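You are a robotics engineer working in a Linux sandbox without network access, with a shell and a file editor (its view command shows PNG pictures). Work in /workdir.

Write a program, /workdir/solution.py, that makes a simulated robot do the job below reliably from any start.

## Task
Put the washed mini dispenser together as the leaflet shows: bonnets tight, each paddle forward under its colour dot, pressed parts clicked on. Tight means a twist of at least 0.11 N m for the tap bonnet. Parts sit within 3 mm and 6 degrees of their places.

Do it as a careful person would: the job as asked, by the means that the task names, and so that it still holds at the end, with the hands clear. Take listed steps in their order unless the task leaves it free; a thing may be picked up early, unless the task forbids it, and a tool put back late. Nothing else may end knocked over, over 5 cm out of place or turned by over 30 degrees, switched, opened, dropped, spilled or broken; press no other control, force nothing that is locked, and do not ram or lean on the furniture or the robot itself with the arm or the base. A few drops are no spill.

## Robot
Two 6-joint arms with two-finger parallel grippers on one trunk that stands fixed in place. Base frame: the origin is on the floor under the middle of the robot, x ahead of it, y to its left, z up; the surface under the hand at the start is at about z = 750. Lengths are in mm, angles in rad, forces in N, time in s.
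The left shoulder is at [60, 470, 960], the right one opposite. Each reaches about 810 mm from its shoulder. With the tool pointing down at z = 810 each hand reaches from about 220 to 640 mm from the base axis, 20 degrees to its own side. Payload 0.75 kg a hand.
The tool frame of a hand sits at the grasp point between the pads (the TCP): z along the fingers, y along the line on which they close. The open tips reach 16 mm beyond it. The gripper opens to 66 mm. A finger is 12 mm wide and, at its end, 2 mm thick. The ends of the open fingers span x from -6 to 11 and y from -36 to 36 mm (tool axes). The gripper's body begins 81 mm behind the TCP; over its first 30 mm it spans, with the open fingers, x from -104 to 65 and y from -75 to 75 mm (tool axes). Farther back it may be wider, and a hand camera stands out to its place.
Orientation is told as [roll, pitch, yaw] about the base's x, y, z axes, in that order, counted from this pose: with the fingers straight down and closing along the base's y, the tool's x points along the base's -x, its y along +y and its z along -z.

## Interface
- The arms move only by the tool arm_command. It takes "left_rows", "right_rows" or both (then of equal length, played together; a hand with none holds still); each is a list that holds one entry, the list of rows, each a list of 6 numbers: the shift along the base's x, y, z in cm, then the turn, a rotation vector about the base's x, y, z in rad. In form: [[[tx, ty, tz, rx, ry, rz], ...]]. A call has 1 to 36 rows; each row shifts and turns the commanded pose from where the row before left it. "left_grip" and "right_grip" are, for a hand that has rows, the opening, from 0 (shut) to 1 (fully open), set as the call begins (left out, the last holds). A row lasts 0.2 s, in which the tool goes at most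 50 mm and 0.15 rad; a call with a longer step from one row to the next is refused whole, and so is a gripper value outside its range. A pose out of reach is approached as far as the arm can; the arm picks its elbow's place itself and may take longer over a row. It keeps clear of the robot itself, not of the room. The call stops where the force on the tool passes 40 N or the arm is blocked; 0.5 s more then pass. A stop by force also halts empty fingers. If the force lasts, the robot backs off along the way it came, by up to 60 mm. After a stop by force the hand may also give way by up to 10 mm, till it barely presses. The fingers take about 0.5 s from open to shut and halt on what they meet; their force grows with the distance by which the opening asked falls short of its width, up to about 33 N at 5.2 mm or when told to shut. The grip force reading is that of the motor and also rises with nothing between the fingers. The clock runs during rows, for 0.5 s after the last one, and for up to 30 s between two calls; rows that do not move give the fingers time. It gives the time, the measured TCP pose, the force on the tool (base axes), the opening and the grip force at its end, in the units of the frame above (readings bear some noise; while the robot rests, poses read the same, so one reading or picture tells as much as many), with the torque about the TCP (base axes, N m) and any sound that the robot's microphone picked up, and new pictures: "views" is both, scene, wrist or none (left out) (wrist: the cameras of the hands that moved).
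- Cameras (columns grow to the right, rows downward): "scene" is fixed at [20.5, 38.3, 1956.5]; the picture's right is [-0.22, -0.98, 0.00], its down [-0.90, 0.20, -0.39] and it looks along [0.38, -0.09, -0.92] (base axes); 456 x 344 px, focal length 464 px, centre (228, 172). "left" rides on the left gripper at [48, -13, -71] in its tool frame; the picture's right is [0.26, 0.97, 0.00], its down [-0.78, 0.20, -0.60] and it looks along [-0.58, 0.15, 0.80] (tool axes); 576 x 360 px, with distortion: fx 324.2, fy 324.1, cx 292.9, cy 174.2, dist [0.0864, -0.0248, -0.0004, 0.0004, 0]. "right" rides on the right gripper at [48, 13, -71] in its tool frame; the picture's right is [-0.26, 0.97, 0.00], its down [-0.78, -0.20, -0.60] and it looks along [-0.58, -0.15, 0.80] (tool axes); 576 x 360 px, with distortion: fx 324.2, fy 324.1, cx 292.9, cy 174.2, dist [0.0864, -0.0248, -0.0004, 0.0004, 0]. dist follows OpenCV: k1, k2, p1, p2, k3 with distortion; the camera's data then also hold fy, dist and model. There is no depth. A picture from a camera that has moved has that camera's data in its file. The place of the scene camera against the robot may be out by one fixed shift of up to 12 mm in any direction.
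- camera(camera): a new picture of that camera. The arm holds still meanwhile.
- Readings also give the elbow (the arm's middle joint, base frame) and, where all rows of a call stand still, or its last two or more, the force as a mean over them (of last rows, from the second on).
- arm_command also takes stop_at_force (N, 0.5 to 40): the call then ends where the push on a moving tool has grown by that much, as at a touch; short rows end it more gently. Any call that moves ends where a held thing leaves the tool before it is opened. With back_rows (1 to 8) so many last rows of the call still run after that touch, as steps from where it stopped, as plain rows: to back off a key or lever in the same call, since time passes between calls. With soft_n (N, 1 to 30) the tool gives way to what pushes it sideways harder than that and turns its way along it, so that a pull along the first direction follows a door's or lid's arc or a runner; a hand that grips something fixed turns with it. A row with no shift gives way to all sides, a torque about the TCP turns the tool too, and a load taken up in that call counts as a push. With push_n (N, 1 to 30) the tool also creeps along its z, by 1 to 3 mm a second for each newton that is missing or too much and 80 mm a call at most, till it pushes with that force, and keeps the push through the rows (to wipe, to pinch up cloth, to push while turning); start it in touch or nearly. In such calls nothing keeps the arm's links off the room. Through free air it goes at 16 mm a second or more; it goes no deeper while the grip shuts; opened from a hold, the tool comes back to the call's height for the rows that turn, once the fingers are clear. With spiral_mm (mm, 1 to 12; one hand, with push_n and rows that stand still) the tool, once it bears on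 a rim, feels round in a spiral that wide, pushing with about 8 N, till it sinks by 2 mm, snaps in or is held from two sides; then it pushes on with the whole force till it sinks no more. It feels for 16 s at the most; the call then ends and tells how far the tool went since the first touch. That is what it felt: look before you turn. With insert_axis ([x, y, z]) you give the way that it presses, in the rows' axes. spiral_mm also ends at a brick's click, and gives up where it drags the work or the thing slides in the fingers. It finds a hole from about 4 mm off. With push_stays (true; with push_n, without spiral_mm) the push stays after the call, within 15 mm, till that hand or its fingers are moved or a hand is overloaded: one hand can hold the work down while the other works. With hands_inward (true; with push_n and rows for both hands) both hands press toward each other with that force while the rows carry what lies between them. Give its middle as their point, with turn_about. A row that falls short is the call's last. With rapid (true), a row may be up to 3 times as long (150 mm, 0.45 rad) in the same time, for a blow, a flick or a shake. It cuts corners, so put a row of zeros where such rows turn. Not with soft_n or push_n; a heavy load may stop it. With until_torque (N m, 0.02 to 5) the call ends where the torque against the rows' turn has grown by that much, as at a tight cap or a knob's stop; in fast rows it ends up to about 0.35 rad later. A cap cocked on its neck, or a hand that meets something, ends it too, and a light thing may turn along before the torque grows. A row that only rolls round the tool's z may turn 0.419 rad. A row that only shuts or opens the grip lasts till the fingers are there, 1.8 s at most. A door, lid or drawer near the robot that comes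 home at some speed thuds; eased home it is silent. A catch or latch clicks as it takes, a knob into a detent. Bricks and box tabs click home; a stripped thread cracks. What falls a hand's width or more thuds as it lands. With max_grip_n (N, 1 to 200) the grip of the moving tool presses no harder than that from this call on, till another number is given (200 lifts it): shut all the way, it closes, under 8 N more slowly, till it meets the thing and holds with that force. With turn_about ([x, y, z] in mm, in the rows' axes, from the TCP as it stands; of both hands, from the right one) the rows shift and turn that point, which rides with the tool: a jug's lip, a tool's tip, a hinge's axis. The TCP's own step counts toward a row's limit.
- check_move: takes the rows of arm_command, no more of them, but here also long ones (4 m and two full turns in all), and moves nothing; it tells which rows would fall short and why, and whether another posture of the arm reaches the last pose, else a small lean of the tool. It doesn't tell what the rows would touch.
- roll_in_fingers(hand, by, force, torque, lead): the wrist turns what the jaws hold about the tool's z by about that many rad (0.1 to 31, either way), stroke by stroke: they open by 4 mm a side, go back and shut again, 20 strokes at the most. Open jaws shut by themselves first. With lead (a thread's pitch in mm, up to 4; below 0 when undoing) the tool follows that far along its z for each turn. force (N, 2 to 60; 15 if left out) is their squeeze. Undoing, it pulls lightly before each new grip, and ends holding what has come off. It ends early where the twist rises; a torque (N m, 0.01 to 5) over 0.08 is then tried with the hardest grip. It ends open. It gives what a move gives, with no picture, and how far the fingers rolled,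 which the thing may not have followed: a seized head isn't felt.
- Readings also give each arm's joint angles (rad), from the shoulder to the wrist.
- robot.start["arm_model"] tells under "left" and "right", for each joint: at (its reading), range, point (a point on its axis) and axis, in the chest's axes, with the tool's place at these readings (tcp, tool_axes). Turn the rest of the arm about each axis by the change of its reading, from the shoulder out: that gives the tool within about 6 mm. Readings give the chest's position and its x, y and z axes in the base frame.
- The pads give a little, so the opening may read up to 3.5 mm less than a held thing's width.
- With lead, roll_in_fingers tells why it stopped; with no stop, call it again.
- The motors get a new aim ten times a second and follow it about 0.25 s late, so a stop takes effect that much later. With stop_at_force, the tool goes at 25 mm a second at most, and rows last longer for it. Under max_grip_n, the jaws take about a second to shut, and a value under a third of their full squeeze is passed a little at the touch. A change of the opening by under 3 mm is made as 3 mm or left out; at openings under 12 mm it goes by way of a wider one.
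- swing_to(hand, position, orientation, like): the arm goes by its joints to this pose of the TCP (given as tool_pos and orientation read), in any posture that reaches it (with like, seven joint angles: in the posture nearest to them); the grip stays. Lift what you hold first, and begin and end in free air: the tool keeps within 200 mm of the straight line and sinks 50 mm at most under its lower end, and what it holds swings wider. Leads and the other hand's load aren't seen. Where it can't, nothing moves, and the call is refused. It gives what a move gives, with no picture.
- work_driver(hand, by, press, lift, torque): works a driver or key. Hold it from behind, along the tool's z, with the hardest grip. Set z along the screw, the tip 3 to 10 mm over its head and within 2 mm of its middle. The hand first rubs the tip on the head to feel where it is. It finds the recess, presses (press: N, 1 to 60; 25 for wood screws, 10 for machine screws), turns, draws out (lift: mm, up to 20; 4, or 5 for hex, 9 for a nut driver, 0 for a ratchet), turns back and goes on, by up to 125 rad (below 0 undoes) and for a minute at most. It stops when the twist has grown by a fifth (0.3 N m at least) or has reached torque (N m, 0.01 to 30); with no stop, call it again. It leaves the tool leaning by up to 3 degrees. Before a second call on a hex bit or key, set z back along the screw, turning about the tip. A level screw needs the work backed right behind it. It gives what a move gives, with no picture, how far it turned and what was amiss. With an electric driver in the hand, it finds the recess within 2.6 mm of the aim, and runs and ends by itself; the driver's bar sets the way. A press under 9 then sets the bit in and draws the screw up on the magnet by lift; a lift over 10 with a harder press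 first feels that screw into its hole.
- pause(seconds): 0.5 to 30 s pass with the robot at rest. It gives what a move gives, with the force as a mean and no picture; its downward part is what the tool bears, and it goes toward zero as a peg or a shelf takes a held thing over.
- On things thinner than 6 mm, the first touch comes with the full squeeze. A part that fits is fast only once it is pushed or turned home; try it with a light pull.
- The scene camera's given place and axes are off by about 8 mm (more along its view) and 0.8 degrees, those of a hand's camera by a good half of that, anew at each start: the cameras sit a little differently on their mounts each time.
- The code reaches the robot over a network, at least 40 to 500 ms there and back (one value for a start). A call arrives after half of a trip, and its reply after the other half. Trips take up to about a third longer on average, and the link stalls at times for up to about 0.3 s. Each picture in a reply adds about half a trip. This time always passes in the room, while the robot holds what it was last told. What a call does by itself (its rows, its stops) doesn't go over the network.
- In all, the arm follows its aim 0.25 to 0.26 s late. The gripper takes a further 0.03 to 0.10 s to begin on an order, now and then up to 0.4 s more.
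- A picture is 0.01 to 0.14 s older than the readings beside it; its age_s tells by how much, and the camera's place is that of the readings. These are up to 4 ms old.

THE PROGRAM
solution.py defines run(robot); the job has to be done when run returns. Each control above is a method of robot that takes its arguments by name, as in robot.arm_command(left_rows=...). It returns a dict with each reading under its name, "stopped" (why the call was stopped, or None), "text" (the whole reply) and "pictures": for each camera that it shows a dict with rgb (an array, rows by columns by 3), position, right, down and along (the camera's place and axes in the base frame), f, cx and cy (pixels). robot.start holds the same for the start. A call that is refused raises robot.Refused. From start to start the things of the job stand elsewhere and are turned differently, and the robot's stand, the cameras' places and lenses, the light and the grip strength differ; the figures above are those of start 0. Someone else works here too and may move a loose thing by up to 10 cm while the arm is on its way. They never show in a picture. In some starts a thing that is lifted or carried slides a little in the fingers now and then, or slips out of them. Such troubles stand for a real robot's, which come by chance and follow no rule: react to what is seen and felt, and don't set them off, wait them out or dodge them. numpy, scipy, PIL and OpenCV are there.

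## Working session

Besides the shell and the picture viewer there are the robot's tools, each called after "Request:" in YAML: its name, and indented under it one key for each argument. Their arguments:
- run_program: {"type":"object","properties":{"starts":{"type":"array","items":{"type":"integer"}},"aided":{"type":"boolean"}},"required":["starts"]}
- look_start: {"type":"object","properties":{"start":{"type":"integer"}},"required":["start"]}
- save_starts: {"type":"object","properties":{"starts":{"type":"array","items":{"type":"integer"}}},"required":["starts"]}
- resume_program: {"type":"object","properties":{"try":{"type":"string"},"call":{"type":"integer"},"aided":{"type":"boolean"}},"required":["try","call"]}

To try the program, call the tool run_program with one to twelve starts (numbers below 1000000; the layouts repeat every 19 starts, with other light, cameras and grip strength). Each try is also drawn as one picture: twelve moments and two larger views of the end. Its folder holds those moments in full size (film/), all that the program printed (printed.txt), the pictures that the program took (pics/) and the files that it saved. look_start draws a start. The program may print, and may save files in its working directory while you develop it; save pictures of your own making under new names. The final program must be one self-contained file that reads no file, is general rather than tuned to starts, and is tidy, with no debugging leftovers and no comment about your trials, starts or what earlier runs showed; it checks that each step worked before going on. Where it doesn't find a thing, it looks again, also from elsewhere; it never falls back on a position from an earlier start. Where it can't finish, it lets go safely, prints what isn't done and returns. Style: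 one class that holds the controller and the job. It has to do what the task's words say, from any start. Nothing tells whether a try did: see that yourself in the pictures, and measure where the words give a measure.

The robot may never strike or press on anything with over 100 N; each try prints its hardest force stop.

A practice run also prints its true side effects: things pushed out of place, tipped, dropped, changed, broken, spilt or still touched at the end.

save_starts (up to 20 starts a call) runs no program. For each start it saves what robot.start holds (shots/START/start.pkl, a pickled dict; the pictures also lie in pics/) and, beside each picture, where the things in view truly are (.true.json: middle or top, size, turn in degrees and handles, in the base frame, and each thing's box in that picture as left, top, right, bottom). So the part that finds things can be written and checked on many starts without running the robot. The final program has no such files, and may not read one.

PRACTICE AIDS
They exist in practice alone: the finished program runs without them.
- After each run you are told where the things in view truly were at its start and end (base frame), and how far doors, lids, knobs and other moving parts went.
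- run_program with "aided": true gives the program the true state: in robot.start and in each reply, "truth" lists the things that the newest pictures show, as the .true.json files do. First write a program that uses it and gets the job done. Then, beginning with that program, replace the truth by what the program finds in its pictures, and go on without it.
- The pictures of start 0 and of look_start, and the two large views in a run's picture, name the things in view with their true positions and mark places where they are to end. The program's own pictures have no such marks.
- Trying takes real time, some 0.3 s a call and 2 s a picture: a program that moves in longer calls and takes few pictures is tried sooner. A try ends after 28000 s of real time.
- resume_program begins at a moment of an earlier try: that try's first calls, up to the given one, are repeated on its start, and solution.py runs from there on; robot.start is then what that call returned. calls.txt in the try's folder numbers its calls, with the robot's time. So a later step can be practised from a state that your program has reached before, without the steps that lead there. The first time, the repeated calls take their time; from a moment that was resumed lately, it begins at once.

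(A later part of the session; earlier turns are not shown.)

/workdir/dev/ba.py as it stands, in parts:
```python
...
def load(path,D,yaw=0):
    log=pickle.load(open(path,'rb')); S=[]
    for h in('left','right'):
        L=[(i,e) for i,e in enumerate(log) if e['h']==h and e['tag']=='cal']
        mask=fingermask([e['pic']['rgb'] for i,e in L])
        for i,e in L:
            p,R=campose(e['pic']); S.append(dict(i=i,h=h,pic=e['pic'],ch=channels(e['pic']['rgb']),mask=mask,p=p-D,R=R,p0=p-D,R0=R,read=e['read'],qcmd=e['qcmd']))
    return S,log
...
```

```bash
cd /workdir && cat dev/geo.py dev/edge.py dev/sheet.py dev/crop.py && cat dev/fing.py
```

```text
import numpy as np, cv2, pickle
from scipy.spatial.transform import Rotation as Rot
from scipy.optimize import least_squares
R0=np.diag([-1.,1,-1])
def rpy(o): return Rot.from_euler('xyz',o).as_matrix()@R0
def rv(w): return cv2.Rodrigues(np.asarray(w,float))[0]
def lg(R): return Rot.from_matrix(R).as_rotvec()
def Rz(a): return rv([0,0,a])
def campose(pic):
    R=np.array([pic['right'],pic['down'],pic['along']]).T
    u,_,v=np.linalg.svd(R); return np.array(pic['position'],float),u@v
def proj(pic,p,R,X,dist=True):
    c=(np.asarray(X,float)-p)@R
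    z=np.maximum(c[...,2],1e-3); x=c[...,0]/z; y=c[...,1]/z
    if dist and 'dist' in pic:
        k1,k2,p1,p2,k3=pic['dist']; r2=np.minimum(x*x+y*y,2.5); s=1+k1*r2+k2*r2*r2
        x,y=x*s+2*p1*x*y+p2*(r2+2*x*x),y*s+p1*(r2+2*y*y)+2*p2*x*y
    return np.stack([pic['f']*x+pic['cx'],pic.get('fy',pic['f'])*y+pic['cy']],-1)
def ray(pic,R,uv):
    uv=np.asarray(uv,float).reshape(-1,1,2)
    K=np.array([[pic['f'],0,pic['cx']],[0,pic.get('fy',pic['f']),pic['cy']],[0,0,1]])
    n=cv2.undistortPoints(uv,K,np.array(pic.get('dist',np.zeros(5)),float)).reshape(-1,2)
    d=np.c_[n,np.ones(len(n))]@R.T
    return d/np.linalg.norm(d,axis=1)[:,None]
def circ(c,r,n=48,a0=0,a1=2*np.pi):
    a=np.linspace(a0,a1,n); return np.asarray(c,float)+r*np.c_[np.cos(a),np.sin(a),0*a]
from geo import *
from scipy import ndimage as ndi
LUM,RED,BLUE,GREEN,YEL=range(5)
def channels(rgb):
    f=np.log(rgb.astype(np.float32)+12)
    r,g,b=f[...,0],f[...,1],f[...,2]
    return [cv2.GaussianBlur(c,(0,0),s) for c,s in (((r+g+b)/3,0.6),(r-g,0.7),(b-r,0.7),(g-r,0.7),(r-b,0.7))]
def samp(im,uv):
    sh=uv.shape[:-1]; uv=uv.reshape(-1,2)
    return ndi.map_coordinates(im,[uv[:,1],uv[:,0]],order=1,mode='nearest').reshape(sh)
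class E:
    """edge points: X, tangent T, B = direction in which the channel rises (0: either)"""
    def __init__(s): s.X=[];s.T=[];s.B=[];s.c=[];s.n=[]
    def add(s,name,X,T,B,c=LUM):
        X=np.atleast_2d(X); s.X.append(X); s.T.append(np.broadcast_to(T,X.shape)); s.B.append(np.broadcast_to(B,X.shape)); s.c+= [c]*len(X); s.n+=[name]*len(X)
    def ring(s,name,cen,r,n,out,c=LUM,u=(1,0,0),v=(0,1,0),a0=0,a1=2*np.pi):
        a=a0+(np.arange(n)+.5)/n*(a1-a0); d=np.outer(np.cos(a),u)+np.outer(np.sin(a),v)
        s.add(name,np.array(cen)+r*d,np.outer(-np.sin(a),u)+np.outer(np.cos(a),v),out*d,c)
    def line(s,name,a,b,n,B,c=LUM):
        a=np.array(a,float);b=np.array(b,float)
        s.add(name,a+np.outer((np.arange(n)+.5)/n,b-a),(b-a)/np.linalg.norm(b-a),np.array(B,float),c)
    def done(s):
        s.X=np.vstack(s.X);s.T=np.vstack(s.T);s.B=np.vstack(s.B);s.c=np.array(s.c);s.n=np.array(s.n);return s
def hit_box(o,X,lo,hi):
    d=X-o; d=np.where(np.abs(d)<1e-9,1e-9,d); a=(np.array(lo)-o)/d; b=(np.array(hi)-o)/d
    t0=np.minimum(a,b).max(1); t1=np.maximum(a,b).min(1)
    return (t0<t1)&(t1>0)&(t0<1)
def hit_cyl(o,X,c,r,z0,z1):
    d=X-o; f=(o-np.r_[c[:2],0])[:2]; A=(d[:,:2]**2).sum(1)+1e-9; B=d[:,:2]@f; C=f@f-r*r
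    q=B*B-A*C; s=np.sqrt(np.maximum(q,0)); dz=np.where(np.abs(d[:,2])<1e-9,1e-9,d[:,2]); a=(z0-o[2])/dz; b=(z1-o[2])/dz
    t0=np.maximum((-B-s)/A,np.minimum(a,b)); t1=np.minimum((-B+s)/A,np.maximum(a,b))
    return (q>0)&(t0<t1)&(t1>0)&(t0<1)
def screen(pic,p,R,X,T,B):
    uv=proj(pic,p,R,X); t=proj(pic,p,R,X+0.1*T)-uv; t/=np.linalg.norm(t,axis=1)[:,None]+1e-12
    n=np.c_[-t[:,1],t[:,0]]; b=((proj(pic,p,R,X+0.1*B)-uv)*n).sum(1)
    n[b<0]*=-1
    return uv,n,np.abs(B).sum(1)>0
def seek(ch,c,uv,n,signed,s,mask,thr=0.02):
    o=np.arange(-s-1,s+1.01,0.5); t=np.c_[-n[:,1],n[:,0]]
    P=uv[:,None,None]+o[None,:,None,None]*n[:,None,None]+np.array([-1,0,1.])[None,None,:,None]*t[:,None,None]
    V=np.zeros(P.shape[:2])
    for k in np.unique(c): V[c==k]=samp(ch[k],P[c==k]).mean(2)
    G=V[:,2:]-V[:,:-2]; G=np.where(signed[:,None],G,np.abs(G)); o=o[1:-1]
    ok=samp(mask,P[:,1:-1,1])>0.99
    pk=(G[:,1:-1]>=G[:,2:])&(G[:,1:-1]>=G[:,:-2])&ok[:,1:-1]
    sc=np.where(pk,G[:,1:-1],0)*np.exp(-0.5*(o[1:-1]/(0.8*s))**2); k=sc.argmax(1)+1; i=np.arange(len(k))
    a,b,cc=G[i,k-1],G[i,k],G[i,k+1]; d=o[k]+0.5*np.clip(0.5*(a-cc)/np.minimum(a-2*b+cc,-1e-9),-1,1)
    g=np.where(sc.max(1)>0,b,0)
    return uv+d[:,None]*n,g*(g>thr)
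def fingermask(ims):
    m=np.percentile(np.array([i.mean(2)/np.percentile(i,95) for i in ims]),85,axis=0)
    dark=cv2.morphologyEx((m<0.42).astype(np.uint8),cv2.MORPH_OPEN,np.ones((5,5)))
    ok=1-cv2.dilate(dark,np.ones((9,9))); ok[:3]=ok[-3:]=0; ok[:,:3]=ok[:,-3:]=0
    return ok.astype(np.float32)
import sys,pickle,numpy as np,cv2
def sheet(ims,out,cols=3,scale=1,rot=True,gain=True,labels=None):
    L=[]
    for i,im in enumerate(ims):
        im=im.astype(np.float32)
        if gain: im=255*np.clip(im/np.percentile(im,99.7),0,1)**0.8
        im=im.astype(np.uint8)
        if rot: im=im[::-1,::-1]
        im=cv2.resize(im,None,fx=scale,fy=scale,interpolation=cv2.INTER_CUBIC) if scale!=1 else im.copy()
        if labels: cv2.putText(im,str(labels[i]),(4,16),0,0.55,(255,255,0),1)
        L.append(im)
    h=max(i.shape[0] for i in L); w=max(i.shape[1] for i in L)
    rows=(len(L)+cols-1)//cols
    S=np.zeros((rows*h,cols*w,3),np.uint8)
    for i,im in enumerate(L): S[i//cols*h:i//cols*h+im.shape[0],i%cols*w:i%cols*w+im.shape[1]]=im
    cv2.imwrite(out,S[...,::-1])
if __name__=='__main__':
    log=pickle.load(open(sys.argv[1],'rb'))
    idx=eval(sys.argv[2]); cols=int(sys.argv[3]); sc=float(sys.argv[4])
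    sheet([log[i]['pic']['rgb'] for i in idx],sys.argv[5] if len(sys.argv)>5 else '/workdir/tmp/a.png',cols,sc,labels=[f"{i} {log[i]['tag']}" for i in idx])
import sys,pickle,numpy as np,cv2
def crop(rgb,x0,y0,w,h,s,gain=True):
    im=rgb[::-1,::-1][y0:y0+h,x0:x0+w].astype(np.float32)
    if gain: im=255*np.clip(im/np.percentile(im,99.8),0,1)**0.85
    im=cv2.resize(im.astype(np.uint8),None,fx=s,fy=s,interpolation=cv2.INTER_CUBIC)
    st=20 if s<5 else 10
    for x in range((x0+st-1)//st*st,x0+w,st):
        X=int((x-x0+.5)*s); cv2.line(im,(X,0),(X,6),(255,255,0),1); cv2.putText(im,str(x),(X-10,17),0,0.35,(255,255,0),1)
    for y in range((y0+st-1)//st*st,y0+h,st):
        Y=int((y-y0+.5)*s); cv2.line(im,(0,Y),(6,Y),(255,255,0),1); cv2.putText(im,str(y),(8,Y+4),0,0.35,(255,255,0),1)
    return im
def tile(L,cols,out='/workdir/tmp/a.png'):
    h=max(i.shape[0] for i in L); w=max(i.shape[1] for i in L)
    rows=(len(L)+cols-1)//cols
    S=np.zeros((rows*h,cols*w,3),np.uint8)
    for i,im in enumerate(L): S[i//cols*h:i//cols*h+im.shape[0],i%cols*w:i%cols*w+im.shape[1]]=im
    cv2.imwrite(out,S[...,::-1])
from edge import *
from lib0 import rpy
np.set_printoptions(linewidth=200,suppress=True,precision=2)
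def mount(start,h):
    pic=start['pictures'][h]; p0=np.array(start[h+'_tool_pos']); Rt=rpy(start[h+'_orientation']); cp,cR=campose(pic); return Rt.T@(cp-p0),Rt.T@cR
G=[]
log=pickle.load(open('../runs/007_start6/log.pkl','rb'))
for h in('right','left'):
    G.append(dict(h=h,st=6,m=mount(log[0]['start'],h),shots=[(e['pic'],e['read'][h+'_gripper_width']) for e in log if e['h']==h]))
for st in range(19):
    if st==6: continue
    d=pickle.load(open(f'../shots/{st}/start.pkl','rb'))
    for h in('right','left'): G.append(dict(h=h,st=st,m=mount(d,h),shots=[(d['pictures'][h],d[h+'_gripper_width'])]))
for st in (0,11):
    l=pickle.load(open(f'../runs/005_start{st}/log.pkl','rb'))
    for g in G:
        if g['st']==st: g['shots']+=[(e['pic'],e['read'][g['h']+'_gripper_width']) for e in l if e['h']==g['h']][:5]
print(np.mean([g['m'][0] for g in G if g['h']=='right'],0),np.std([g['m'][0] for g in G if g['h']=='right'],0))
# lines: far edge (two points), tip edge, outer edge ; y is measured outward from the pad plane
F0=dict(ax=-6,ay=0.3,az=16,bx=6,by=0.3,fx=-27,fy=0.5,cx=6,cy=2,ox=14,oy=14)
def lines(f): 
    A=np.array([f['ax'],f['ay'],f['az']]);B=np.array([f['bx'],f['by'],f['az']])
    return [(A,np.array([f['fx'],f['fy'],-30.]),24,(1,1,0)),(A,B,5,(0,1,-1)),(np.array([f['cx'],f['cy'],f['az']]),np.array([f['ox'],f['oy'],-16.]),18,(0,-1,0))]
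def fm(f,w):
    e=E()
    for s in(1,-1):
        for k,(a,b,n,B) in enumerate(lines(f)):
            m=np.array([1,s,1]); o=np.array([0,s*w/2,0]); d=(b-a)/np.linalg.norm(b-a)
            e.line(str(k),(a+d*1.5)*m+o,(b-d*1.5)*m+o,n,-np.array(B)*m)
    return e.done()
def pose(g,d): return g['m'][0]+d[:3],g['m'][1]@rv(d[3:])
ok=np.ones((360,576),np.float32); ok[:3]=ok[-3:]=0; ok[:,:3]=ok[:,-3:]=0
for g in G: g['d']=np.zeros(6); g['ch']=[[channels(p['rgb'])[0]] for p,w in g['shots']]
def cor(g,f,s):
    g['obs']=[]
    for (pic,w),ch in zip(g['shots'],g['ch']):
        e=fm(f,w); uv,n,sg=screen(pic,*pose(g,g['d']),e.X,e.T,e.B); m,k=seek(ch,e.c,uv,n,sg,s,ok,0.08); g['obs'].append((k>0,m[k>0],n[k>0]))
def res(g,f,d):
    return np.concatenate([((proj(pic,*pose(g,d),fm(f,w).X[k])-m)*n).sum(1) for (pic,w),(k,m,n) in zip(g['shots'],g['obs'])])
sig=np.array([2.5]*3+[0.006]*3)
if __name__=='__main__':
    f=dict(F0); names=list(f)
    for s in (40,30,20,12,8,5,3,3,2):
        for g in G: cor(g,f,s)
        for it in range(3):
            H=np.eye(len(names))*1e-2; b=np.zeros(len(names)); keep=[]; rr=[]
            for g in G:
                r=res(g,f,g['d']); w=1/(1+(r/(s/5))**2)/(s/3)**2; rr.append(r)
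                A=np.array([(res(g,{**f,k:f[k]+1e-3},g['d'])-r)/1e-3 for k in names]).T
                B=np.array([(res(g,f,g['d']+k)-r)/k.sum() for k in np.diag(sig*1e-3)]).T
                iB=np.linalg.inv(B.T@(w[:,None]*B)+np.diag(sig**-2)); bB=B.T@(w*r)+g['d']/sig**2; HAB=A.T@(w[:,None]*B)
                H+=A.T@(w[:,None]*A)-HAB@iB@HAB.T; b+=A.T@(w*r)-HAB@iB@bB; keep.append((iB,bB,HAB))
            da=-np.linalg.solve(H,b)*(s<35)
            for k,v in zip(names,da): f[k]+=v
            for g,(iB,bB,HAB) in zip(G,keep): g['d']=g['d']-iB@(bB+HAB.T@da)
        print(s,np.median(np.abs(np.concatenate(rr))).round(2),{k:round(float(v),2) for k,v in f.items()})
    Dd=np.array([g['d'] for g in G])*[1,1,1,57.3,57.3,57.3]
    for h in('right','left'):
        k=[g['h']==h for g in G]; print(h,Dd[k].mean(0),Dd[k].std(0),np.abs(Dd[k]).max(0))
    for g,d in zip(G,Dd):
        if g['st'] in(0,6,11): print(g['st'],g['h'],d,np.percentile(np.abs(res(g,f,g['d'])),[50,90]))
    print([int(np.percentile(np.abs(res(g,f,g['d'])),80)*10) for g in G],[int(g['obs'][0][0].sum()) for g in G])
    from sheet import sheet
    ims=[]
    for g,i in((G[0],0),(G[0],4),(G[1],3)):
        pic,w=g['shots'][i]; im=pic['rgb'].copy()
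        for u in proj(pic,*pose(g,g['d']),fm(f,w).X): cv2.circle(im,np.int32(u*16),20,(255,0,255),-1,cv2.LINE_AA,4)
        ims.append(im)
    sheet(ims,'../tmp/a.png')
```

View /workdir/start0/pics/000_scene.png

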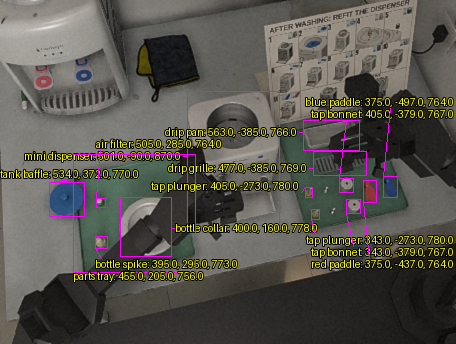

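```bash
cd /workdir && cat dev/ba.py dev/t6.py && python3 dev/sheet.py runs/004_start0/log.pkl "range(0,12)" 3 0.9 tmp/a.png && python3 dev/sheet.py runs/004_start0/log.pkl "range(12,24)" 3 0.9 tmp/b.png; cat shots/0/pics/*scene*.true.json | head -c 5000
```

```text
from edge import *
import sys
from scipy.sparse import lil_matrix
P0=dict(dx=-39.7,dy=49.4,dz=205,dr=7.5,tx=-87.5,ty=49.2,tz=167.5,ti=9.6,to=13,kx=46,kz=221.7,kr=64,fx=-125.5,fy=87.8,fz=3,ry=78.8,rz=14.4,
  cx=-101,cy=250,cz=43,cr=78,ax=-46,ay=295,aa=0,bx=-46,by=-295,ba=0,tzz=12)
def model(g):
    e=E()
    for s,c in((1,RED),(-1,BLUE)):
        e.ring('dot',(g['dx'],s*g['dy'],g['dz']),g['dr'],20,-1,c,(0,1,0),(0,0,1))
        e.ring('bore',(g['tx'],s*g['ty'],g['tz']),g['ti'],24,1)
        e.line('rail',(-120,s*g['ry'],g['rz']),(-64,s*g['ry'],g['rz']),8,(0,s,0))
    e.ring('tank',(g['kx'],0,g['kz']),g['kr'],60,1)
    for k in 'ab':
        Rm=Rz(g[k+'a']); c=np.array([g[k+'x'],g[k+'y'],g['tzz']])
        for a,b,o in (((-150,-125),(-150,125),(1,0)),((150,-125),(150,125),(-1,0)),((-130,145),(130,145),(0,-1)),((-130,-145),(130,-145),(0,1))):
            e.line('tray'+k,c+Rm@np.r_[a,0],c+Rm@np.r_[b,0],20,Rm@np.r_[o,0],GREEN)
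    return e.done()
def visible(g,e,o):
    X=e.X.copy(); 
    tr=np.char.startswith(e.n,'tray')
    # a tray's near sides show their foot, the far sides their top
    near=tr&(((o-X)*e.B)[:,:2].sum(1)<0); X[near,2]=0.5
    v=~hit_box(o,X,(g['dx']+1,-102,0),(127,102,g['kz']-1))
    v&=~((e.n=='dot')&(o[0]>g['dx']-25))
    for s in(1,-1):
        v&=~(hit_cyl(o,X,(g['tx'],s*g['ty']),15,113,g['tz']+1)&(e.n!='bore'))
        v&=~(hit_box(o,X,(g['tx'],s*g['ty']-10,130),(g['dx'],s*g['ty']+10,150))&(e.n!='bore'))
    v&=~(hit_cyl(o,X,(g['cx'],g['cy']),82,25,55)&tr)
    v&=~(hit_box(o,X,(-127,-90,0),(-38,90,31))&tr)
    v&=~((e.n=='rail')&((o[1]-X[:,1])*X[:,1]>0))
    v&=~((e.n=='tank')&(o[2]<g['kz']+30)); v&=~((e.n=='bore')&(o[2]<g['tz']+25))
    return v,near
def coarse(sh,e,v,X,rng=0.09):
    pic=sh['pic']; best=(-1,None)
    if 'grad' not in sh:
        sh['grad']=[[cv2.Sobel(cv2.GaussianBlur(c,(0,0),2),cv2.CV_32F,*d)/8*sh['mask'] for d in((1,0),(0,1))] for c in sh['ch'][:4]]
    st=np.arange(-36,37,2); du,dv=[a.ravel() for a in np.meshgrid(st,st)]
    for roll in np.arange(-0.1,0.101,0.02):
        R=sh['R']@Rz(roll); uv,n,sg=screen(pic,sh['p'],R,X[v],e.T[v],e.B[v]); c=e.c[v]
        u=np.clip(np.int32(uv[:,:1]+du+.5),0,575); w=np.clip(np.int32(uv[:,1:]+dv+.5),0,359); S=0
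        for k in np.unique(c):
            m=c==k; G=sh['grad'][k][0][w[m],u[m]]*n[m,:1]+sh['grad'][k][1][w[m],u[m]]*n[m,1:]
            S=S+np.clip(G,0,0.06 if k!=GREEN else 0.03).sum(0)
        i=np.argmax(S)
        if S[i]>best[0]: best=(S[i],R@rv([dv[i]/324,-du[i]/324,0]))
    sh['R']=best[1]
def corr(sh,g,e,s):
    v,near=visible(g,e,sh['p']); X=e.X.copy(); X[near,2]=0.5
    c=(X-sh['p'])@sh['R']; v&=(c[:,2]>30)&(np.abs(c[:,0])<c[:,2])&(np.abs(c[:,1])<0.7*c[:,2])
    if s is None: return v,X
    idx=np.nonzero(v)[0]
    uv,n,sg=screen(sh['pic'],sh['p'],sh['R'],X[idx],e.T[idx],e.B[idx])
    m,w=seek(sh['ch'],e.c[idx],uv,n,sg,s,sh['mask'],0.03)
    ok=w>0; sh['obs']=(idx[ok],m[ok],n[ok],near[idx[ok]])
def resid(sh,e,d):
    idx,m,n,near=sh['obs']; X=e.X[idx].copy(); X[near,2]=0.5
    wt=np.where(np.char.startswith(e.n[idx],'tray'),0.4,1)
    return wt*((proj(sh['pic'],sh['p']+d[:3],rv(d[3:])@sh['R'],X)-m)*n).sum(1)
def load(path,D,yaw=0):
    log=pickle.load(open(path,'rb')); S=[]
    for h in('left','right'):
        L=[(i,e) for i,e in enumerate(log) if e['h']==h and e['tag']=='cal']
        mask=fingermask([e['pic']['rgb'] for i,e in L])
        for i,e in L:
            p,R=campose(e['pic']); S.append(dict(i=i,h=h,pic=e['pic'],ch=channels(e['pic']['rgb']),mask=mask,p=p-D,R=R,p0=p-D,R0=R,read=e['read'],qcmd=e['qcmd']))
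    return S,log
def prior(sh,d): return np.r_[(sh['p']+d[:3]-sh['p0'])/10,lg(rv(d[3:])@sh['R']@sh['R0'].T)/0.1]
def fit1(sh,g,e,ss=(10,6,4,3)):
    for s in ss:
        corr(sh,g,e,s)
        d=least_squares(lambda d:np.r_[resid(sh,e,d),prior(sh,d)],np.zeros(6),loss='cauchy',f_scale=s/4,x_scale=[1,1,1,.005,.005,.005]).x
        sh['p']=sh['p']+d[:3]; sh['R']=rv(d[3:])@sh['R']
def joint(S,g,free,s=3,model=model,resid=resid):
    # Gauss-Newton with Schur complement
    for it in range(4):
        e=model(g); es=[model({**g,k:g[k]+1e-3}) for k in free]; H=np.eye(len(free))*1e-3; b=np.zeros(len(free)); keep=[]; rr=[]
        for sh in S:
            z=np.zeros(6); r=resid(sh,e,z); w=1/(1+(r/0.5)**2); rr.append(r)
            A=np.array([(resid(sh,k,z)-r)/1e-3 for k in es]).T
            h=np.diag([1e-3]*3+[1e-5]*3); B=np.array([(resid(sh,e,k)-r)/k.sum() for k in h]).T
            pr=prior(sh,z); Pj=np.diag([.1]*3+[10]*3)*0.3
            HB=B.T@(w[:,None]*B)+Pj@Pj; bB=B.T@(w*r)+Pj@pr*0.3; HAB=A.T@(w[:,None]*B); iB=np.linalg.inv(HB)
            H+=A.T@(w[:,None]*A)-HAB@iB@HAB.T; b+=A.T@(w*r)-HAB@iB@bB; keep.append((iB,bB,HAB))
        da=-np.linalg.solve(H,b)
        for k,v in zip(free,da): g[k]+=v
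        for sh,(iB,bB,HAB) in zip(S,keep):
            d=-iB@(bB+HAB.T@da); sh['p']=sh['p']+d[:3]; sh['R']=rv(d[3:])@sh['R']
    print('med',np.median(np.abs(np.concatenate(rr))).round(3),{k:round(float(g[k]),2) for k in free})
def draw(sh,g,e):
    im=sh['pic']['rgb'].copy(); v,X=corr(sh,g,e,None)
    for u in proj(sh['pic'],sh['p'],sh['R'],X[v]): cv2.circle(im,np.int32(u*16),20,(255,0,255),-1,cv2.LINE_AA,4)
    return im
if __name__=='__main__':
    from sheet import sheet
    S,log=load('../runs/005_start0/log.pkl',np.array([501,-90,750.]))
    g=dict(P0); e=model(g)
    for sh in S:
        coarse(sh,e,*corr(sh,g,e,None)); fit1(sh,g,e)
    free=[k for k in g if k in 'dx dy dz dr tx ty tz ti kx kz kr ry rz'.split()]
    for it in range(5):
        joint(S,g,free); e=model(g)
        for sh in S: fit1(sh,g,e,(6,3) if it<3 else (2,))
    print([ (sh['i'],len(sh['obs'][0]),float(np.percentile(np.abs(resid(sh,e,np.zeros(6))),80).round(1))) for sh in S])
    sheet([draw(sh,g,e) for sh in S[14:23]],'../tmp/a.png')
    pickle.dump((g,[{k:v for k,v in sh.items() if k not in('ch','grad','mask')} for sh in S]),open('ba0.pkl','wb'))
import sys; sys.path.insert(0,'.')
from lib0 import *
from geo import campose
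np.set_printoptions(linewidth=200,suppress=True,precision=2)
def data(st,D,h):
    g,S=pickle.load(open(f'ba{st}.pkl','rb')); start=pickle.load(open(f'../runs/005_start{st}/log.pkl','rb'))[0]['start']
    arm=Arm(start,h)
    pic=start['pictures'][h]; p0=np.array(start[h+'_tool_pos']); Rt=rpy(start[h+'_orientation']); cp,cR=campose(pic); c=Rt.T@(cp-p0); A=Rt.T@cR
    out=[]
    for sh in S:
        if sh['h']!=h or len(sh['obs'][0])<80: continue
        q=np.array(sh['read'][h+'_joint angles'])[J]; p,R,P,Ax=arm.fk(q)
        Rr=sh['R0']@A.T; pr=sh['p0']+D-Rr@c
        Rtr=sh['R']@A.T; ptr=sh['p']+D-Rtr@c
        out.append(dict(q=q,p=pr,R=Rr,P=P,Ax=Ax,dp=ptr-pr,dw=lg(Rtr@Rr.T),lag=q-sh['qcmd'],c=c))
    return out
def tau(d):
    P,Ax,p=d['P'],d['Ax'],d['p']
    cm=[(1,0.8,(P[1]+P[2])/2),(2,0.32,(P[2]+P[3])/2),(3,0.41,(P[3]+P[4])/2),(4,0.12,(P[4]+P[5])/2),(5,0.6,P[5]+(p-P[5])*0.1)]
    return np.array([sum(Ax[j]@np.cross((x-P[j])/1000,[0,0,-9.81*m]) for k,m,x in cm if k>=j) for j in range(6)])
def fit(F,y,name,sc=1):
    A=np.vstack(F); y=np.concatenate(y); x=np.linalg.solve(A.T@A+1e-9*np.eye(A.shape[1]),A.T@y); r=(A@x-y).reshape(-1,3)*sc
    print('  ',name,'rms',np.sqrt((r**2).mean(0)),'x',x*sc)
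    return r
if __name__=='__main__':
  for st,D in((0,[501,-90,750.]),(11,[451,-90,750.])):
    for h in('right','left'):
        L=data(st,D,h); print(st,h,len(L))
        dw=[d['dw'] for d in L]; dp=[d['dp'] for d in L]
        fit([d['R'] for d in L],dw,'mount',57.3)
        fit([d['Ax'].T for d in L],dw,'joints',57.3)
        fit([np.c_[d['Ax'].T,d['R'][:,:2]] for d in L],dw,'joints+mount',57.3)
        fit([np.c_[d['Ax'].T,d['R'][:,:2],(d['Ax'].T*tau(d))[:,[1,2,3,4]]] for d in L],dw,'joints+mount+tau',57.3)
        fit([np.c_[d['Ax'].T,d['R'][:,:2],d['Ax'].T*d['q']] for d in L],dw,'joints+mount+gain',57.3)
        fit([np.c_[d['Ax'].T,d['R'][:,:2],d['Ax'].T*np.sign(d['lag'])] for d in L],dw,'joints+mount+lash',57.3)
        Jv=lambda d:np.cross(d['Ax'],d['p']-d['P']).T/57.3
        fit([d['R'] for d in L],dp,'p mount')
        fit([np.c_[d['R'],np.eye(3)] for d in L],dp,'p mount+const')
        fit([np.c_[d['R'],Jv(d)[:,:5]] for d in L],dp,'p mount+joints')
        fit([np.c_[d['R'],Jv(d)[:,:5],np.eye(3)] for d in L],dp,'p mount+joints+const')
        fit([np.c_[d['R'],Jv(d)[:,:5],(Jv(d)*tau(d))[:,1:5]] for d in L],dp,'p mount+joints+tau')
{"time_s": 0.0, "things": [{"name": "mini dispenser", "centre": [501.0, -90.0, 870.0], "size": [200.0, 251.0, 239.0], "yaw": -90.0, "tilt": 0, "foot_top_z": [750.0, 989.0], "box": [187, 91, 279, 225]}, {"name": "bottle collar", "centre": [400.0, 160.0, 778.0], "size": [156.0, 156.0, 48.0], "yaw": -90.0, "tilt": 0, "foot_top_z": [754.0, 802.0], "box": [120, 197, 171, 256]}, {"name": "tap plunger", "centre": [343.0, -273.0, 780.0], "size": [18.0, 18.0, 52.0], "yaw": -90.0, "tilt": 0, "foot_top_z": [754.0, 806.0], "box": [311, 209, 319, 219]}, {"name": "tap spring", "centre": [343.0, -323.0, 763.0], "size": [14.0, 14.0, 18.0], "yaw":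 -90.0, "tilt": 0, "foot_top_z": [754.0, 772.0]}, {"name": "tap plunger", "centre": [405.0, -273.0, 780.0], "size": [18.0, 18.0, 52.0], "yaw": -90.0, "tilt": 0, "foot_top_z": [754.0, 806.0], "box": [305, 187, 312, 197]}, {"name": "tap spring", "centre": [405.0, -323.0, 763.0], "size": [14.0, 14.0, 18.0], "yaw": -90.0, "tilt": 0, "foot_top_z": [754.0, 772.0]}, {"name": "drip pan", "centre": [563.0, -385.0, 766.0], "size": [150.0, 58.0, 24.0], "yaw": -90.0, "tilt": 0, "foot_top_z": [754.0, 778.0], "box": [303, 120, 359, 150]}, {"name": "drip grille", "centre": [477.0, -385.0, 769.0], "size": [141.0, 49.0, 14.0], "yaw": -90.0, "tilt": 0, "foot_top_z": [762.0, 776.0], "box": [313, 151, 366, 175]}, {"name": "tank baffle", "centre": [534.0, 372.0, 770.0], "size": [96.0, 96.0, 35.0], "yaw": 73.0, "tilt": 3, "foot_top_z": [748.0, 791.0], "box": [49, 182, 84, 216]}, {"name": "bottle spike", "centre": [395.0, 295.0, 773.0], "size": [27.0, 27.0, 39.0], "yaw": -90.0, "tilt": 0, "foot_top_z": [754.0, 793.0], "box": [95, 236, 107, 248]}, {"name": "air filter", "centre": [505.0, 285.0, 764.0], "size": [20.0, 20.0, 20.0], "yaw": -90.0, "tilt": 0, "foot_top_z": [754.0, 774.0], "box": [96, 198, 105, 207]}, {"name": "tap bonnet", "centre": [343.0, -379.0, 767.0], "size": [33.0, 33.0, 26.0], "yaw": -90.0, "tilt": 0, "foot_top_z": [754.0, 780.0], "box": [346, 199, 360, 213]}, {"name": "red paddle", "centre": [375.0, -437.0, 764.0], "size": [28.0, 57.0, 20.0], "yaw": -90.0, "tilt": 0, "foot_top_z": [754.0, 774.0], "box": [363, 180, 376, 202]}, {"name": "tap bonnet", "centre": [405.0, -379.0, 767.0], "size": [33.0, 33.0, 26.0], "yaw": -90.0, "tilt": 0, "foot_top_z": [754.0, 780.0], "box": [339, 178, 353, 192]}, {"name": "blue paddle", "centre": [375.0, -497.0, 764.0], "size": [28.0, 57.0, 20.0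], "yaw": -90.0, "tilt": 0, "foot_top_z": [754.0, 774.0], "box": [383, 176, 397, 197]}, {"name": "parts tray", "centre": [455.0, 205.0, 756.0], "size": [290.0, 300.0, 12.0], "yaw": -90.0, "tilt": 0, "foot_top_z": [750.0, 762.0], "box": [73, 154, 195, 272]}]}
```

View /workdir/tmp/a.png

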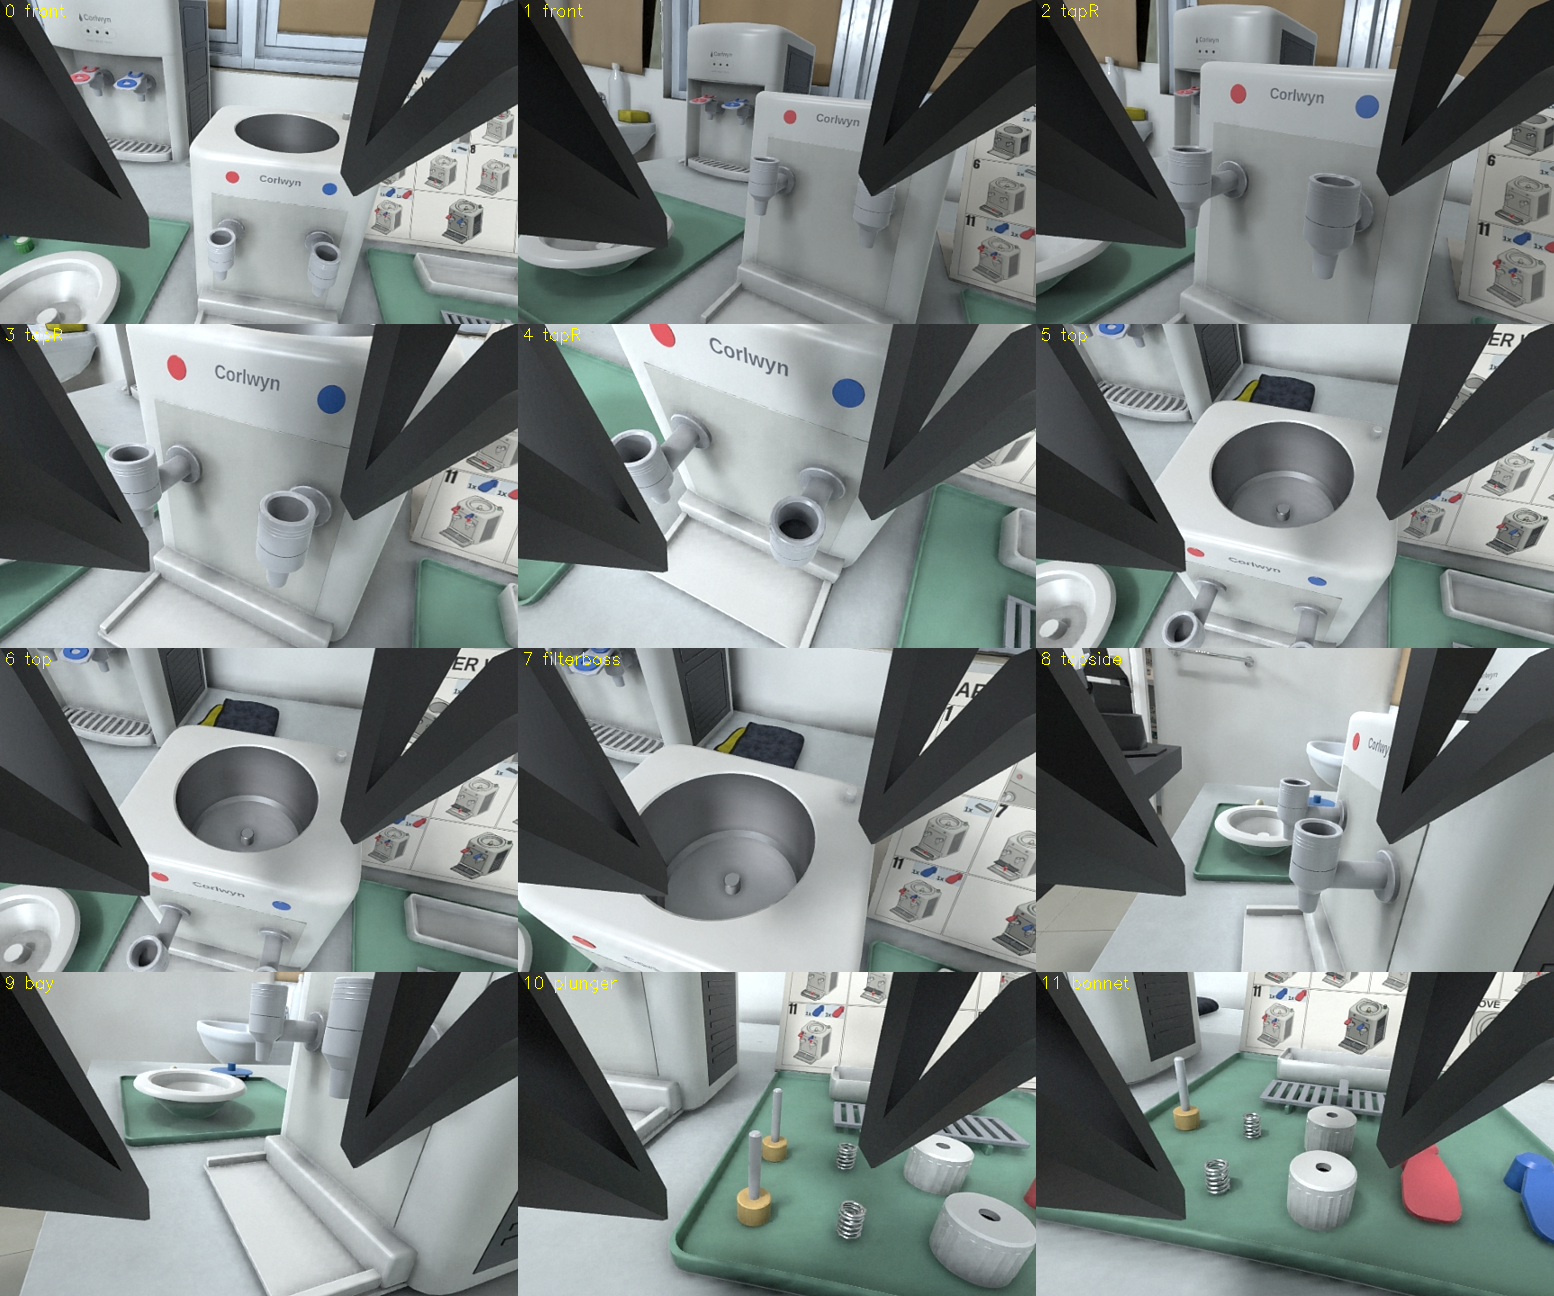

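View /workdir/tmp/b.png

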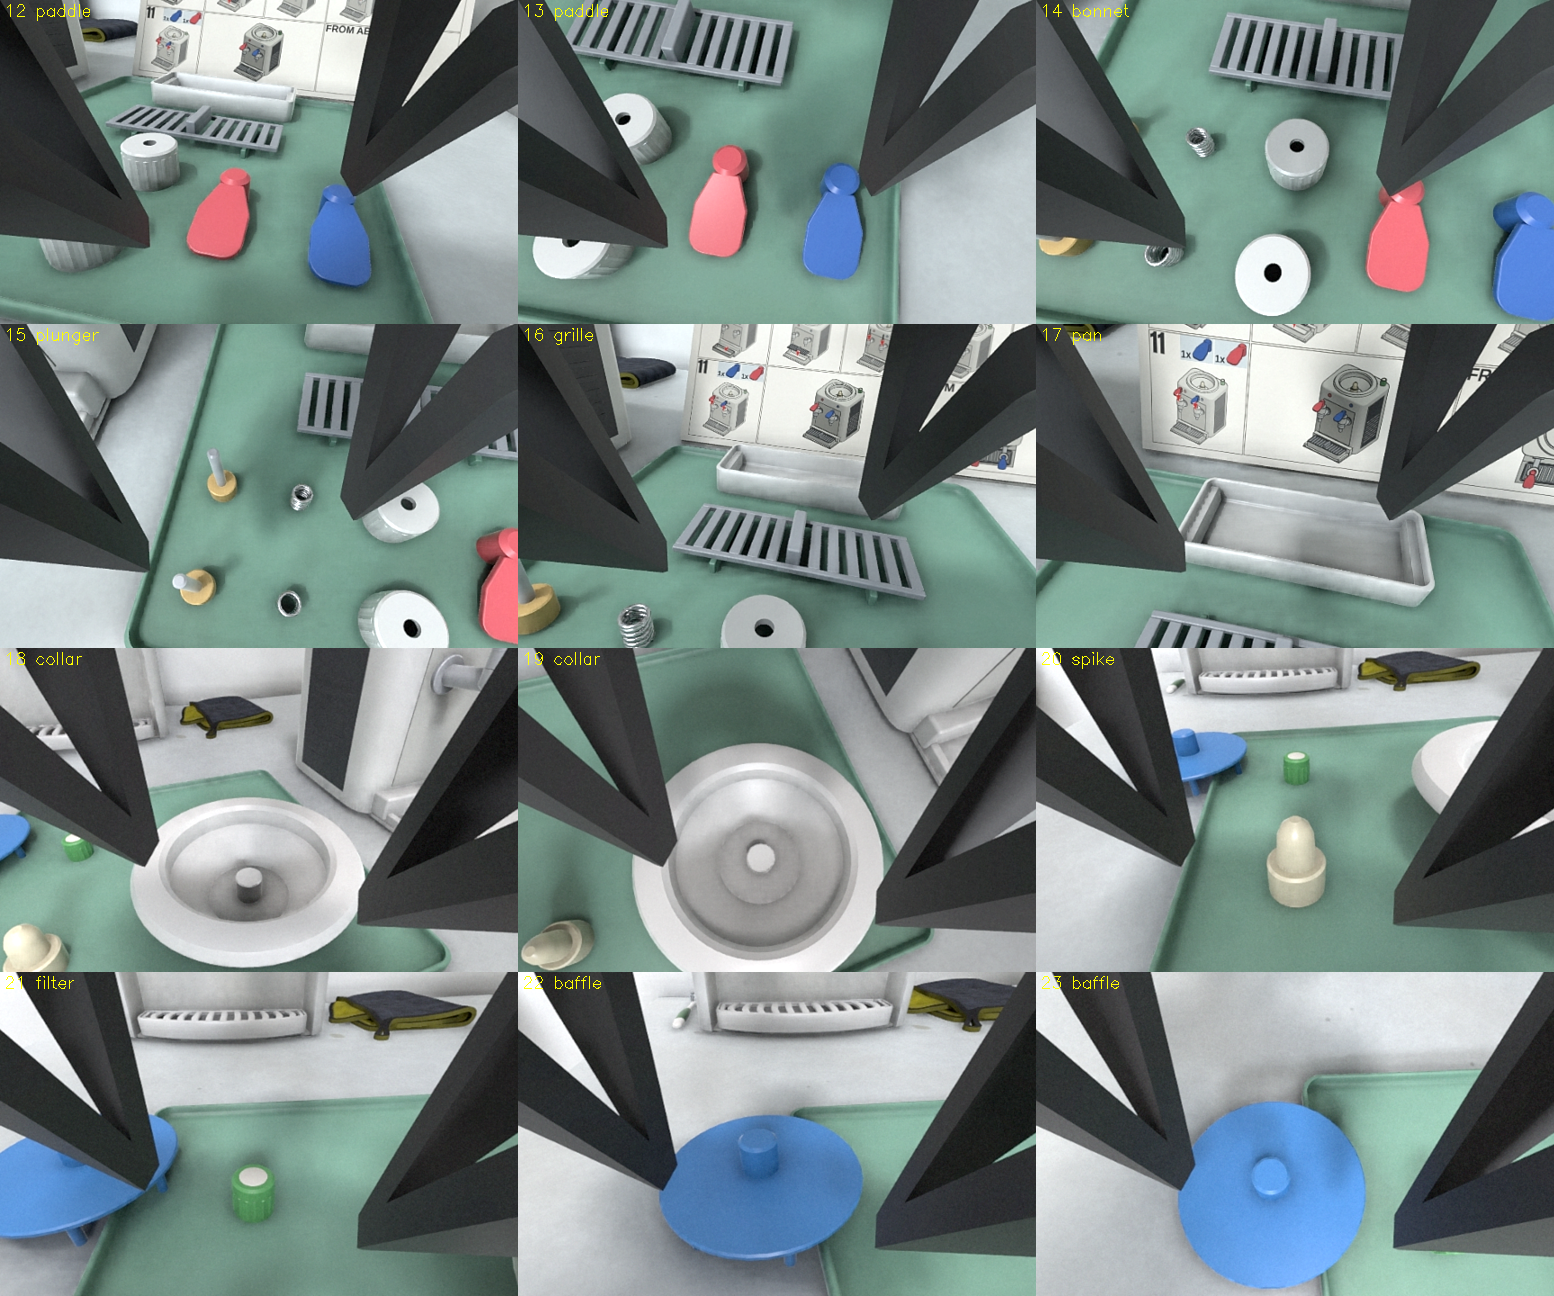

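```bash
cd /workdir && cat > dev/t9.py <<'E'
import json,glob,numpy as np,pickle
names=set()
for st in range(19):
    T={}
    for f in glob.glob(f'shots/{st}/pics/*.true.json'):
        for t in json.load(open(f))['things']:
            T[(t['name'],tuple(t['centre']))]=t; names.add(t['name'])
    D=[t for t in T.values() if t['name']=='mini dispenser'][0]
    a=np.radians(D['yaw']+90); R=np.array([[np.cos(a),np.sin(a)],[-np.sin(a),np.cos(a)]])
    s=f"{st} D{D['centre'][:2]} {D['yaw']+90:.0f} "
    for t in sorted(T.values(),key=lambda t:t['name']):
        if t['name'] in('tank baffle','air filter','parts tray','bottle collar','drip pan','tap spring') or 'leaf' in t['name'] or 'stand' in t['name']:
            p=R@(np.array(t['centre'][:2])-D['centre'][:2]); s+=f"{t['name'].split()[-1][:4]}({p[0]:.0f},{p[1]:.0f}"+(f",{t['yaw']-D['yaw']:.0f}" if t['name'] not in('tank baffle','air filter','tap spring','bottle collar') else '')+(f",t{t['tilt']}" if t['tilt'] else '')+') '
    print(s)
print(names)
d=pickle.load(open('shots/0/start.pkl','rb')); print(d.keys()); print(d['text'][:1500] if 'text' in d else '')
E
python3 dev/t9.py; ls runs/007_start6; head -c 1500 runs/007_start6/calls.txt
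```

```text
0 D[501.0, -90.0] 0 filt(4,375) coll(-101,250) pan(62,-295,0) tray(-46,295,0) baff(33,462,t3) spri(-158,-233) spri(-96,-233) 
1 D[564.0, -151.0] 4 filt(24,384) coll(-87,265) pan(34,-305,-8) tray(-30,307,-3) baff(53,248) spri(-176,-214) spri(-100,-207) 
2 D[471.0, 5.0] -2 filt(-98,365) coll(-130,251) pan(64,-294,-2) leaf(264,-308,1) tray(-44,-291,-2) tray(-76,298,2) baff(98,302,t3) spri(-92,-227) 
3 D[466.0, -3.0] -4 filt(-92,384) coll(-134,254) pan(67,-278,4) tray(-41,-286,4) baff(11,470,t3) spri(-157,-232) spri(-95,-227) 
4 D[554.0, -144.0] 1 filt(-6,363) coll(-99,253) pan(63,-275,1) tray(-44,-277,1) baff(41,239) spri(-158,-217) spri(-96,-215) 
5 D[468.0, -156.0] 6 filt(28,390) coll(-90,277) pan(16,-282,-6) baff(49,252) spri(-197,-198) spri(-135,-204) 
6 D[600.0, -40.0] 0 filt(5,375) coll(-100,250) pan(70,-287,3) tray(-45,295,0) baff(40,240) spri(-153,-238) spri(-43,-202) 
7 D[459.0, -53.0] 3 filt(6,371) coll(-58,265) pan(46,-292,-6) tray(-62,-281,-6) tray(-4,311,1) baff(82,257) spri(-105,-215) 
8 D[551.0, 10.0] 0 filt(4,375) coll(-101,250) pan(62,-295,0) tray(-46,-295,0) baff(71,484) spri(-158,-233) spri(-96,-233) 
9 D[464.0, -97.0] -1 filt(-27,376) coll(-119,254) pan(66,-270,3) tray(-65,301,2) baff(64,407) spri(-157,-221) spri(-95,-217) 
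10 D[459.0, 1.0] 4 filt(10,372) coll(-91,266) pan(34,-285,-3) tray(-74,-281,-3) baff(48,246) spri(-182,-213) spri(-120,-216) 
11 D[451.0, -90.0] 0 filt(1,379) coll(-103,253) pan(72,-289,-2) tray(-36,-286,-2) baff(75,367) spri(-84,-222) 
12 D[557.0, -5.0] 3 filt(18,390) coll(-93,270) pan(41,-283,-3) tray(-67,-277,-3) baff(127,330,t4) spri(-175,-209) spri(-113,-212) 
13 D[510.0, -156.0] -3 filt(-87,388) coll(-124,260) pan(68,-276,3) tray(-40,-281,3) baff(17,251) spri(-155,-225) spri(-93,-222) 
14 D[550.0, -90.0] 0 filt(5,375) coll(-100,250) pan(74,-289,-3) tray(-45,295,0) baff(40,240) spri(-142,-216) spri(-80,-210) 
15 D[463.0, -161.0] 5 filt(27,395) coll(-89,280) pan(33,-301,-8) baff(50,258) spri(-177,-209) spri(-33,-198) 
16 D[451.0, -40.0] 0 filt(-57,355) coll(-86,241) pan(67,-289,-1) leaf(253,-363,-1) tray(-40,-286,-1) tray(-41,295,11) baff(53,258) 
17 D[466.0, 1.0] 1 filt(-77,383) coll(-109,258) pan(47,-279,-3) tray(-61,-272,-3) baff(33,261) spri(-170,-204) spri(-108,-208) 
18 D[500.0, -40.0] 0 filt(-15,374) coll(-94,245) pan(59,-301,5) tray(-42,293,3) tray(-49,-310,5) baff(7,467,t3) spri(-25,-214) 
{'drip grille', 'red paddle', 'parts tray', 'leaflet', 'blue paddle', 'bottle collar', 'tank baffle', 'red hot water paddle', 'tap spring', 'drip pan', 'mini dispenser', 'air filter', 'bottle spike', 'tap plunger', 'tap bonnet'}
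dict_keys(['stopped', 'text', 't', 'left_tool_pos', 'left_orientation', 'left_contact_force', 'left_torque', 'left_gripper_width', 'left_grip_force', 'left_joint angles', 'left_elbow', 'right_tool_pos', 'right_orientation', 'right_contact_force', 'right_torque', 'right_gripper_width', 'right_grip_force', 'right_joint angles', 'right_elbow', 'chest position', 'chest axes', 'pictures', 'arm_model'])
t: 0.0
left_tool_pos: [289.2, 21.7, 1058.5]
left_orientation: [0.012, 0.005, -0.002]
left_contact_force: [0.5, -0.3, -0.3]
left_torque: [-0.01, -0.02, 0.04]
left_gripper_width: 66.0
left_grip_force: 0.1
left_joint angles: [1.098, 0.6, 0.0, 0.686, 0.0, 1.871, 1.094]
left_elbow: [159.0, 275.0, 1174.1]
right_tool_pos: [309.0, -282.7, 1172.7]
right_orientation: [-0.005, 0.007, 0.0]
right_contact_force: [-0.7, -0.1, -0.5]
right_torque: [-0.01, -0.02, -0.03]
right_gripper_width: 66.0
right_grip_force: 0.1
right_joint angles: [0.646, -0.086, 0.0, 1.288, 0.002, 1.95, 0.644]
right_elbow: [86.7, -449.9, 1263.9]
chest position: [0.1, -0.0, 960.1]
chest axes: [[1.0, 0.0, 0.0], [0.0, 1.0, 0.0], [0.0, 0.0, 1.0]]
calls.txt
film
film.png
log.pkl
pics
printed.txt
solution.py
1 2.5 s arm_command
2 4.3 s arm_command
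3 5.5 s arm_command
4 7.6 s arm_command
5 8.4 s arm_command
6 9.1 s arm_command
7 9.9 s arm_command
8 10.7 s arm_command
9 11.4 s arm_command
10 12.2 s arm_command
11 12.9 s arm_command
12 13.7 s arm_command
13 14.4 s arm_command
14 15.2 s arm_command
15 15.9 s arm_command
16 16.7 s arm_command
17 17.5 s arm_command
18 18.2 s arm_command
19 19.0 s arm_command
20 19.7 s arm_command
21 20.5 s arm_command
22 21.2 s arm_command
23 22.0 s arm_command
24 22.8 s arm_command
25 23.5 s arm_command
26 24.3 s arm_command
27 25.0 s arm_command
28 25.8 s arm_command
29 26.6 s arm_command
30 27.3 s arm_command
31 28.1 s arm_command
32 28.8 s arm_command
33 29.6 s arm_command
34 30.3 s arm_command
35 31.1 s arm_command
36 31.9 s arm_command
37 32.6 s arm_command
38 33.4 s arm_command
39 34.1 s arm_command
40 34.9 s arm_command
41 35.6 s arm_command
42 36.4 s arm_command
43 37.2 s arm_command
44 37.9 s arm_command
45 38.7 s arm_command
46 39.4 s arm_command
47 40.2 s arm_command
48 40.9 s arm_command
49 41.7 s arm_command
50 42.5 s arm_command
51 43.2 s arm_command
52 44.1 s arm_command
53 44.8 s arm_command
54 45.6 s arm_command
55 46.3 s arm_command
56 47.1 s arm_command
57 47.9 s arm_command
58 48.6 s arm_command
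59 49.5 s arm_command
60 50.2 s arm_command
61 51.0 s arm_command
62 51.7 s arm_command
63 55.3 s pause
64 58.8 s pause
65 62.4 s pause
66 63.3 s arm_command
67 64.1 s arm_command
68 65.1 s arm_command
69 65.8 s arm_command
70 67.2 s arm_co
```

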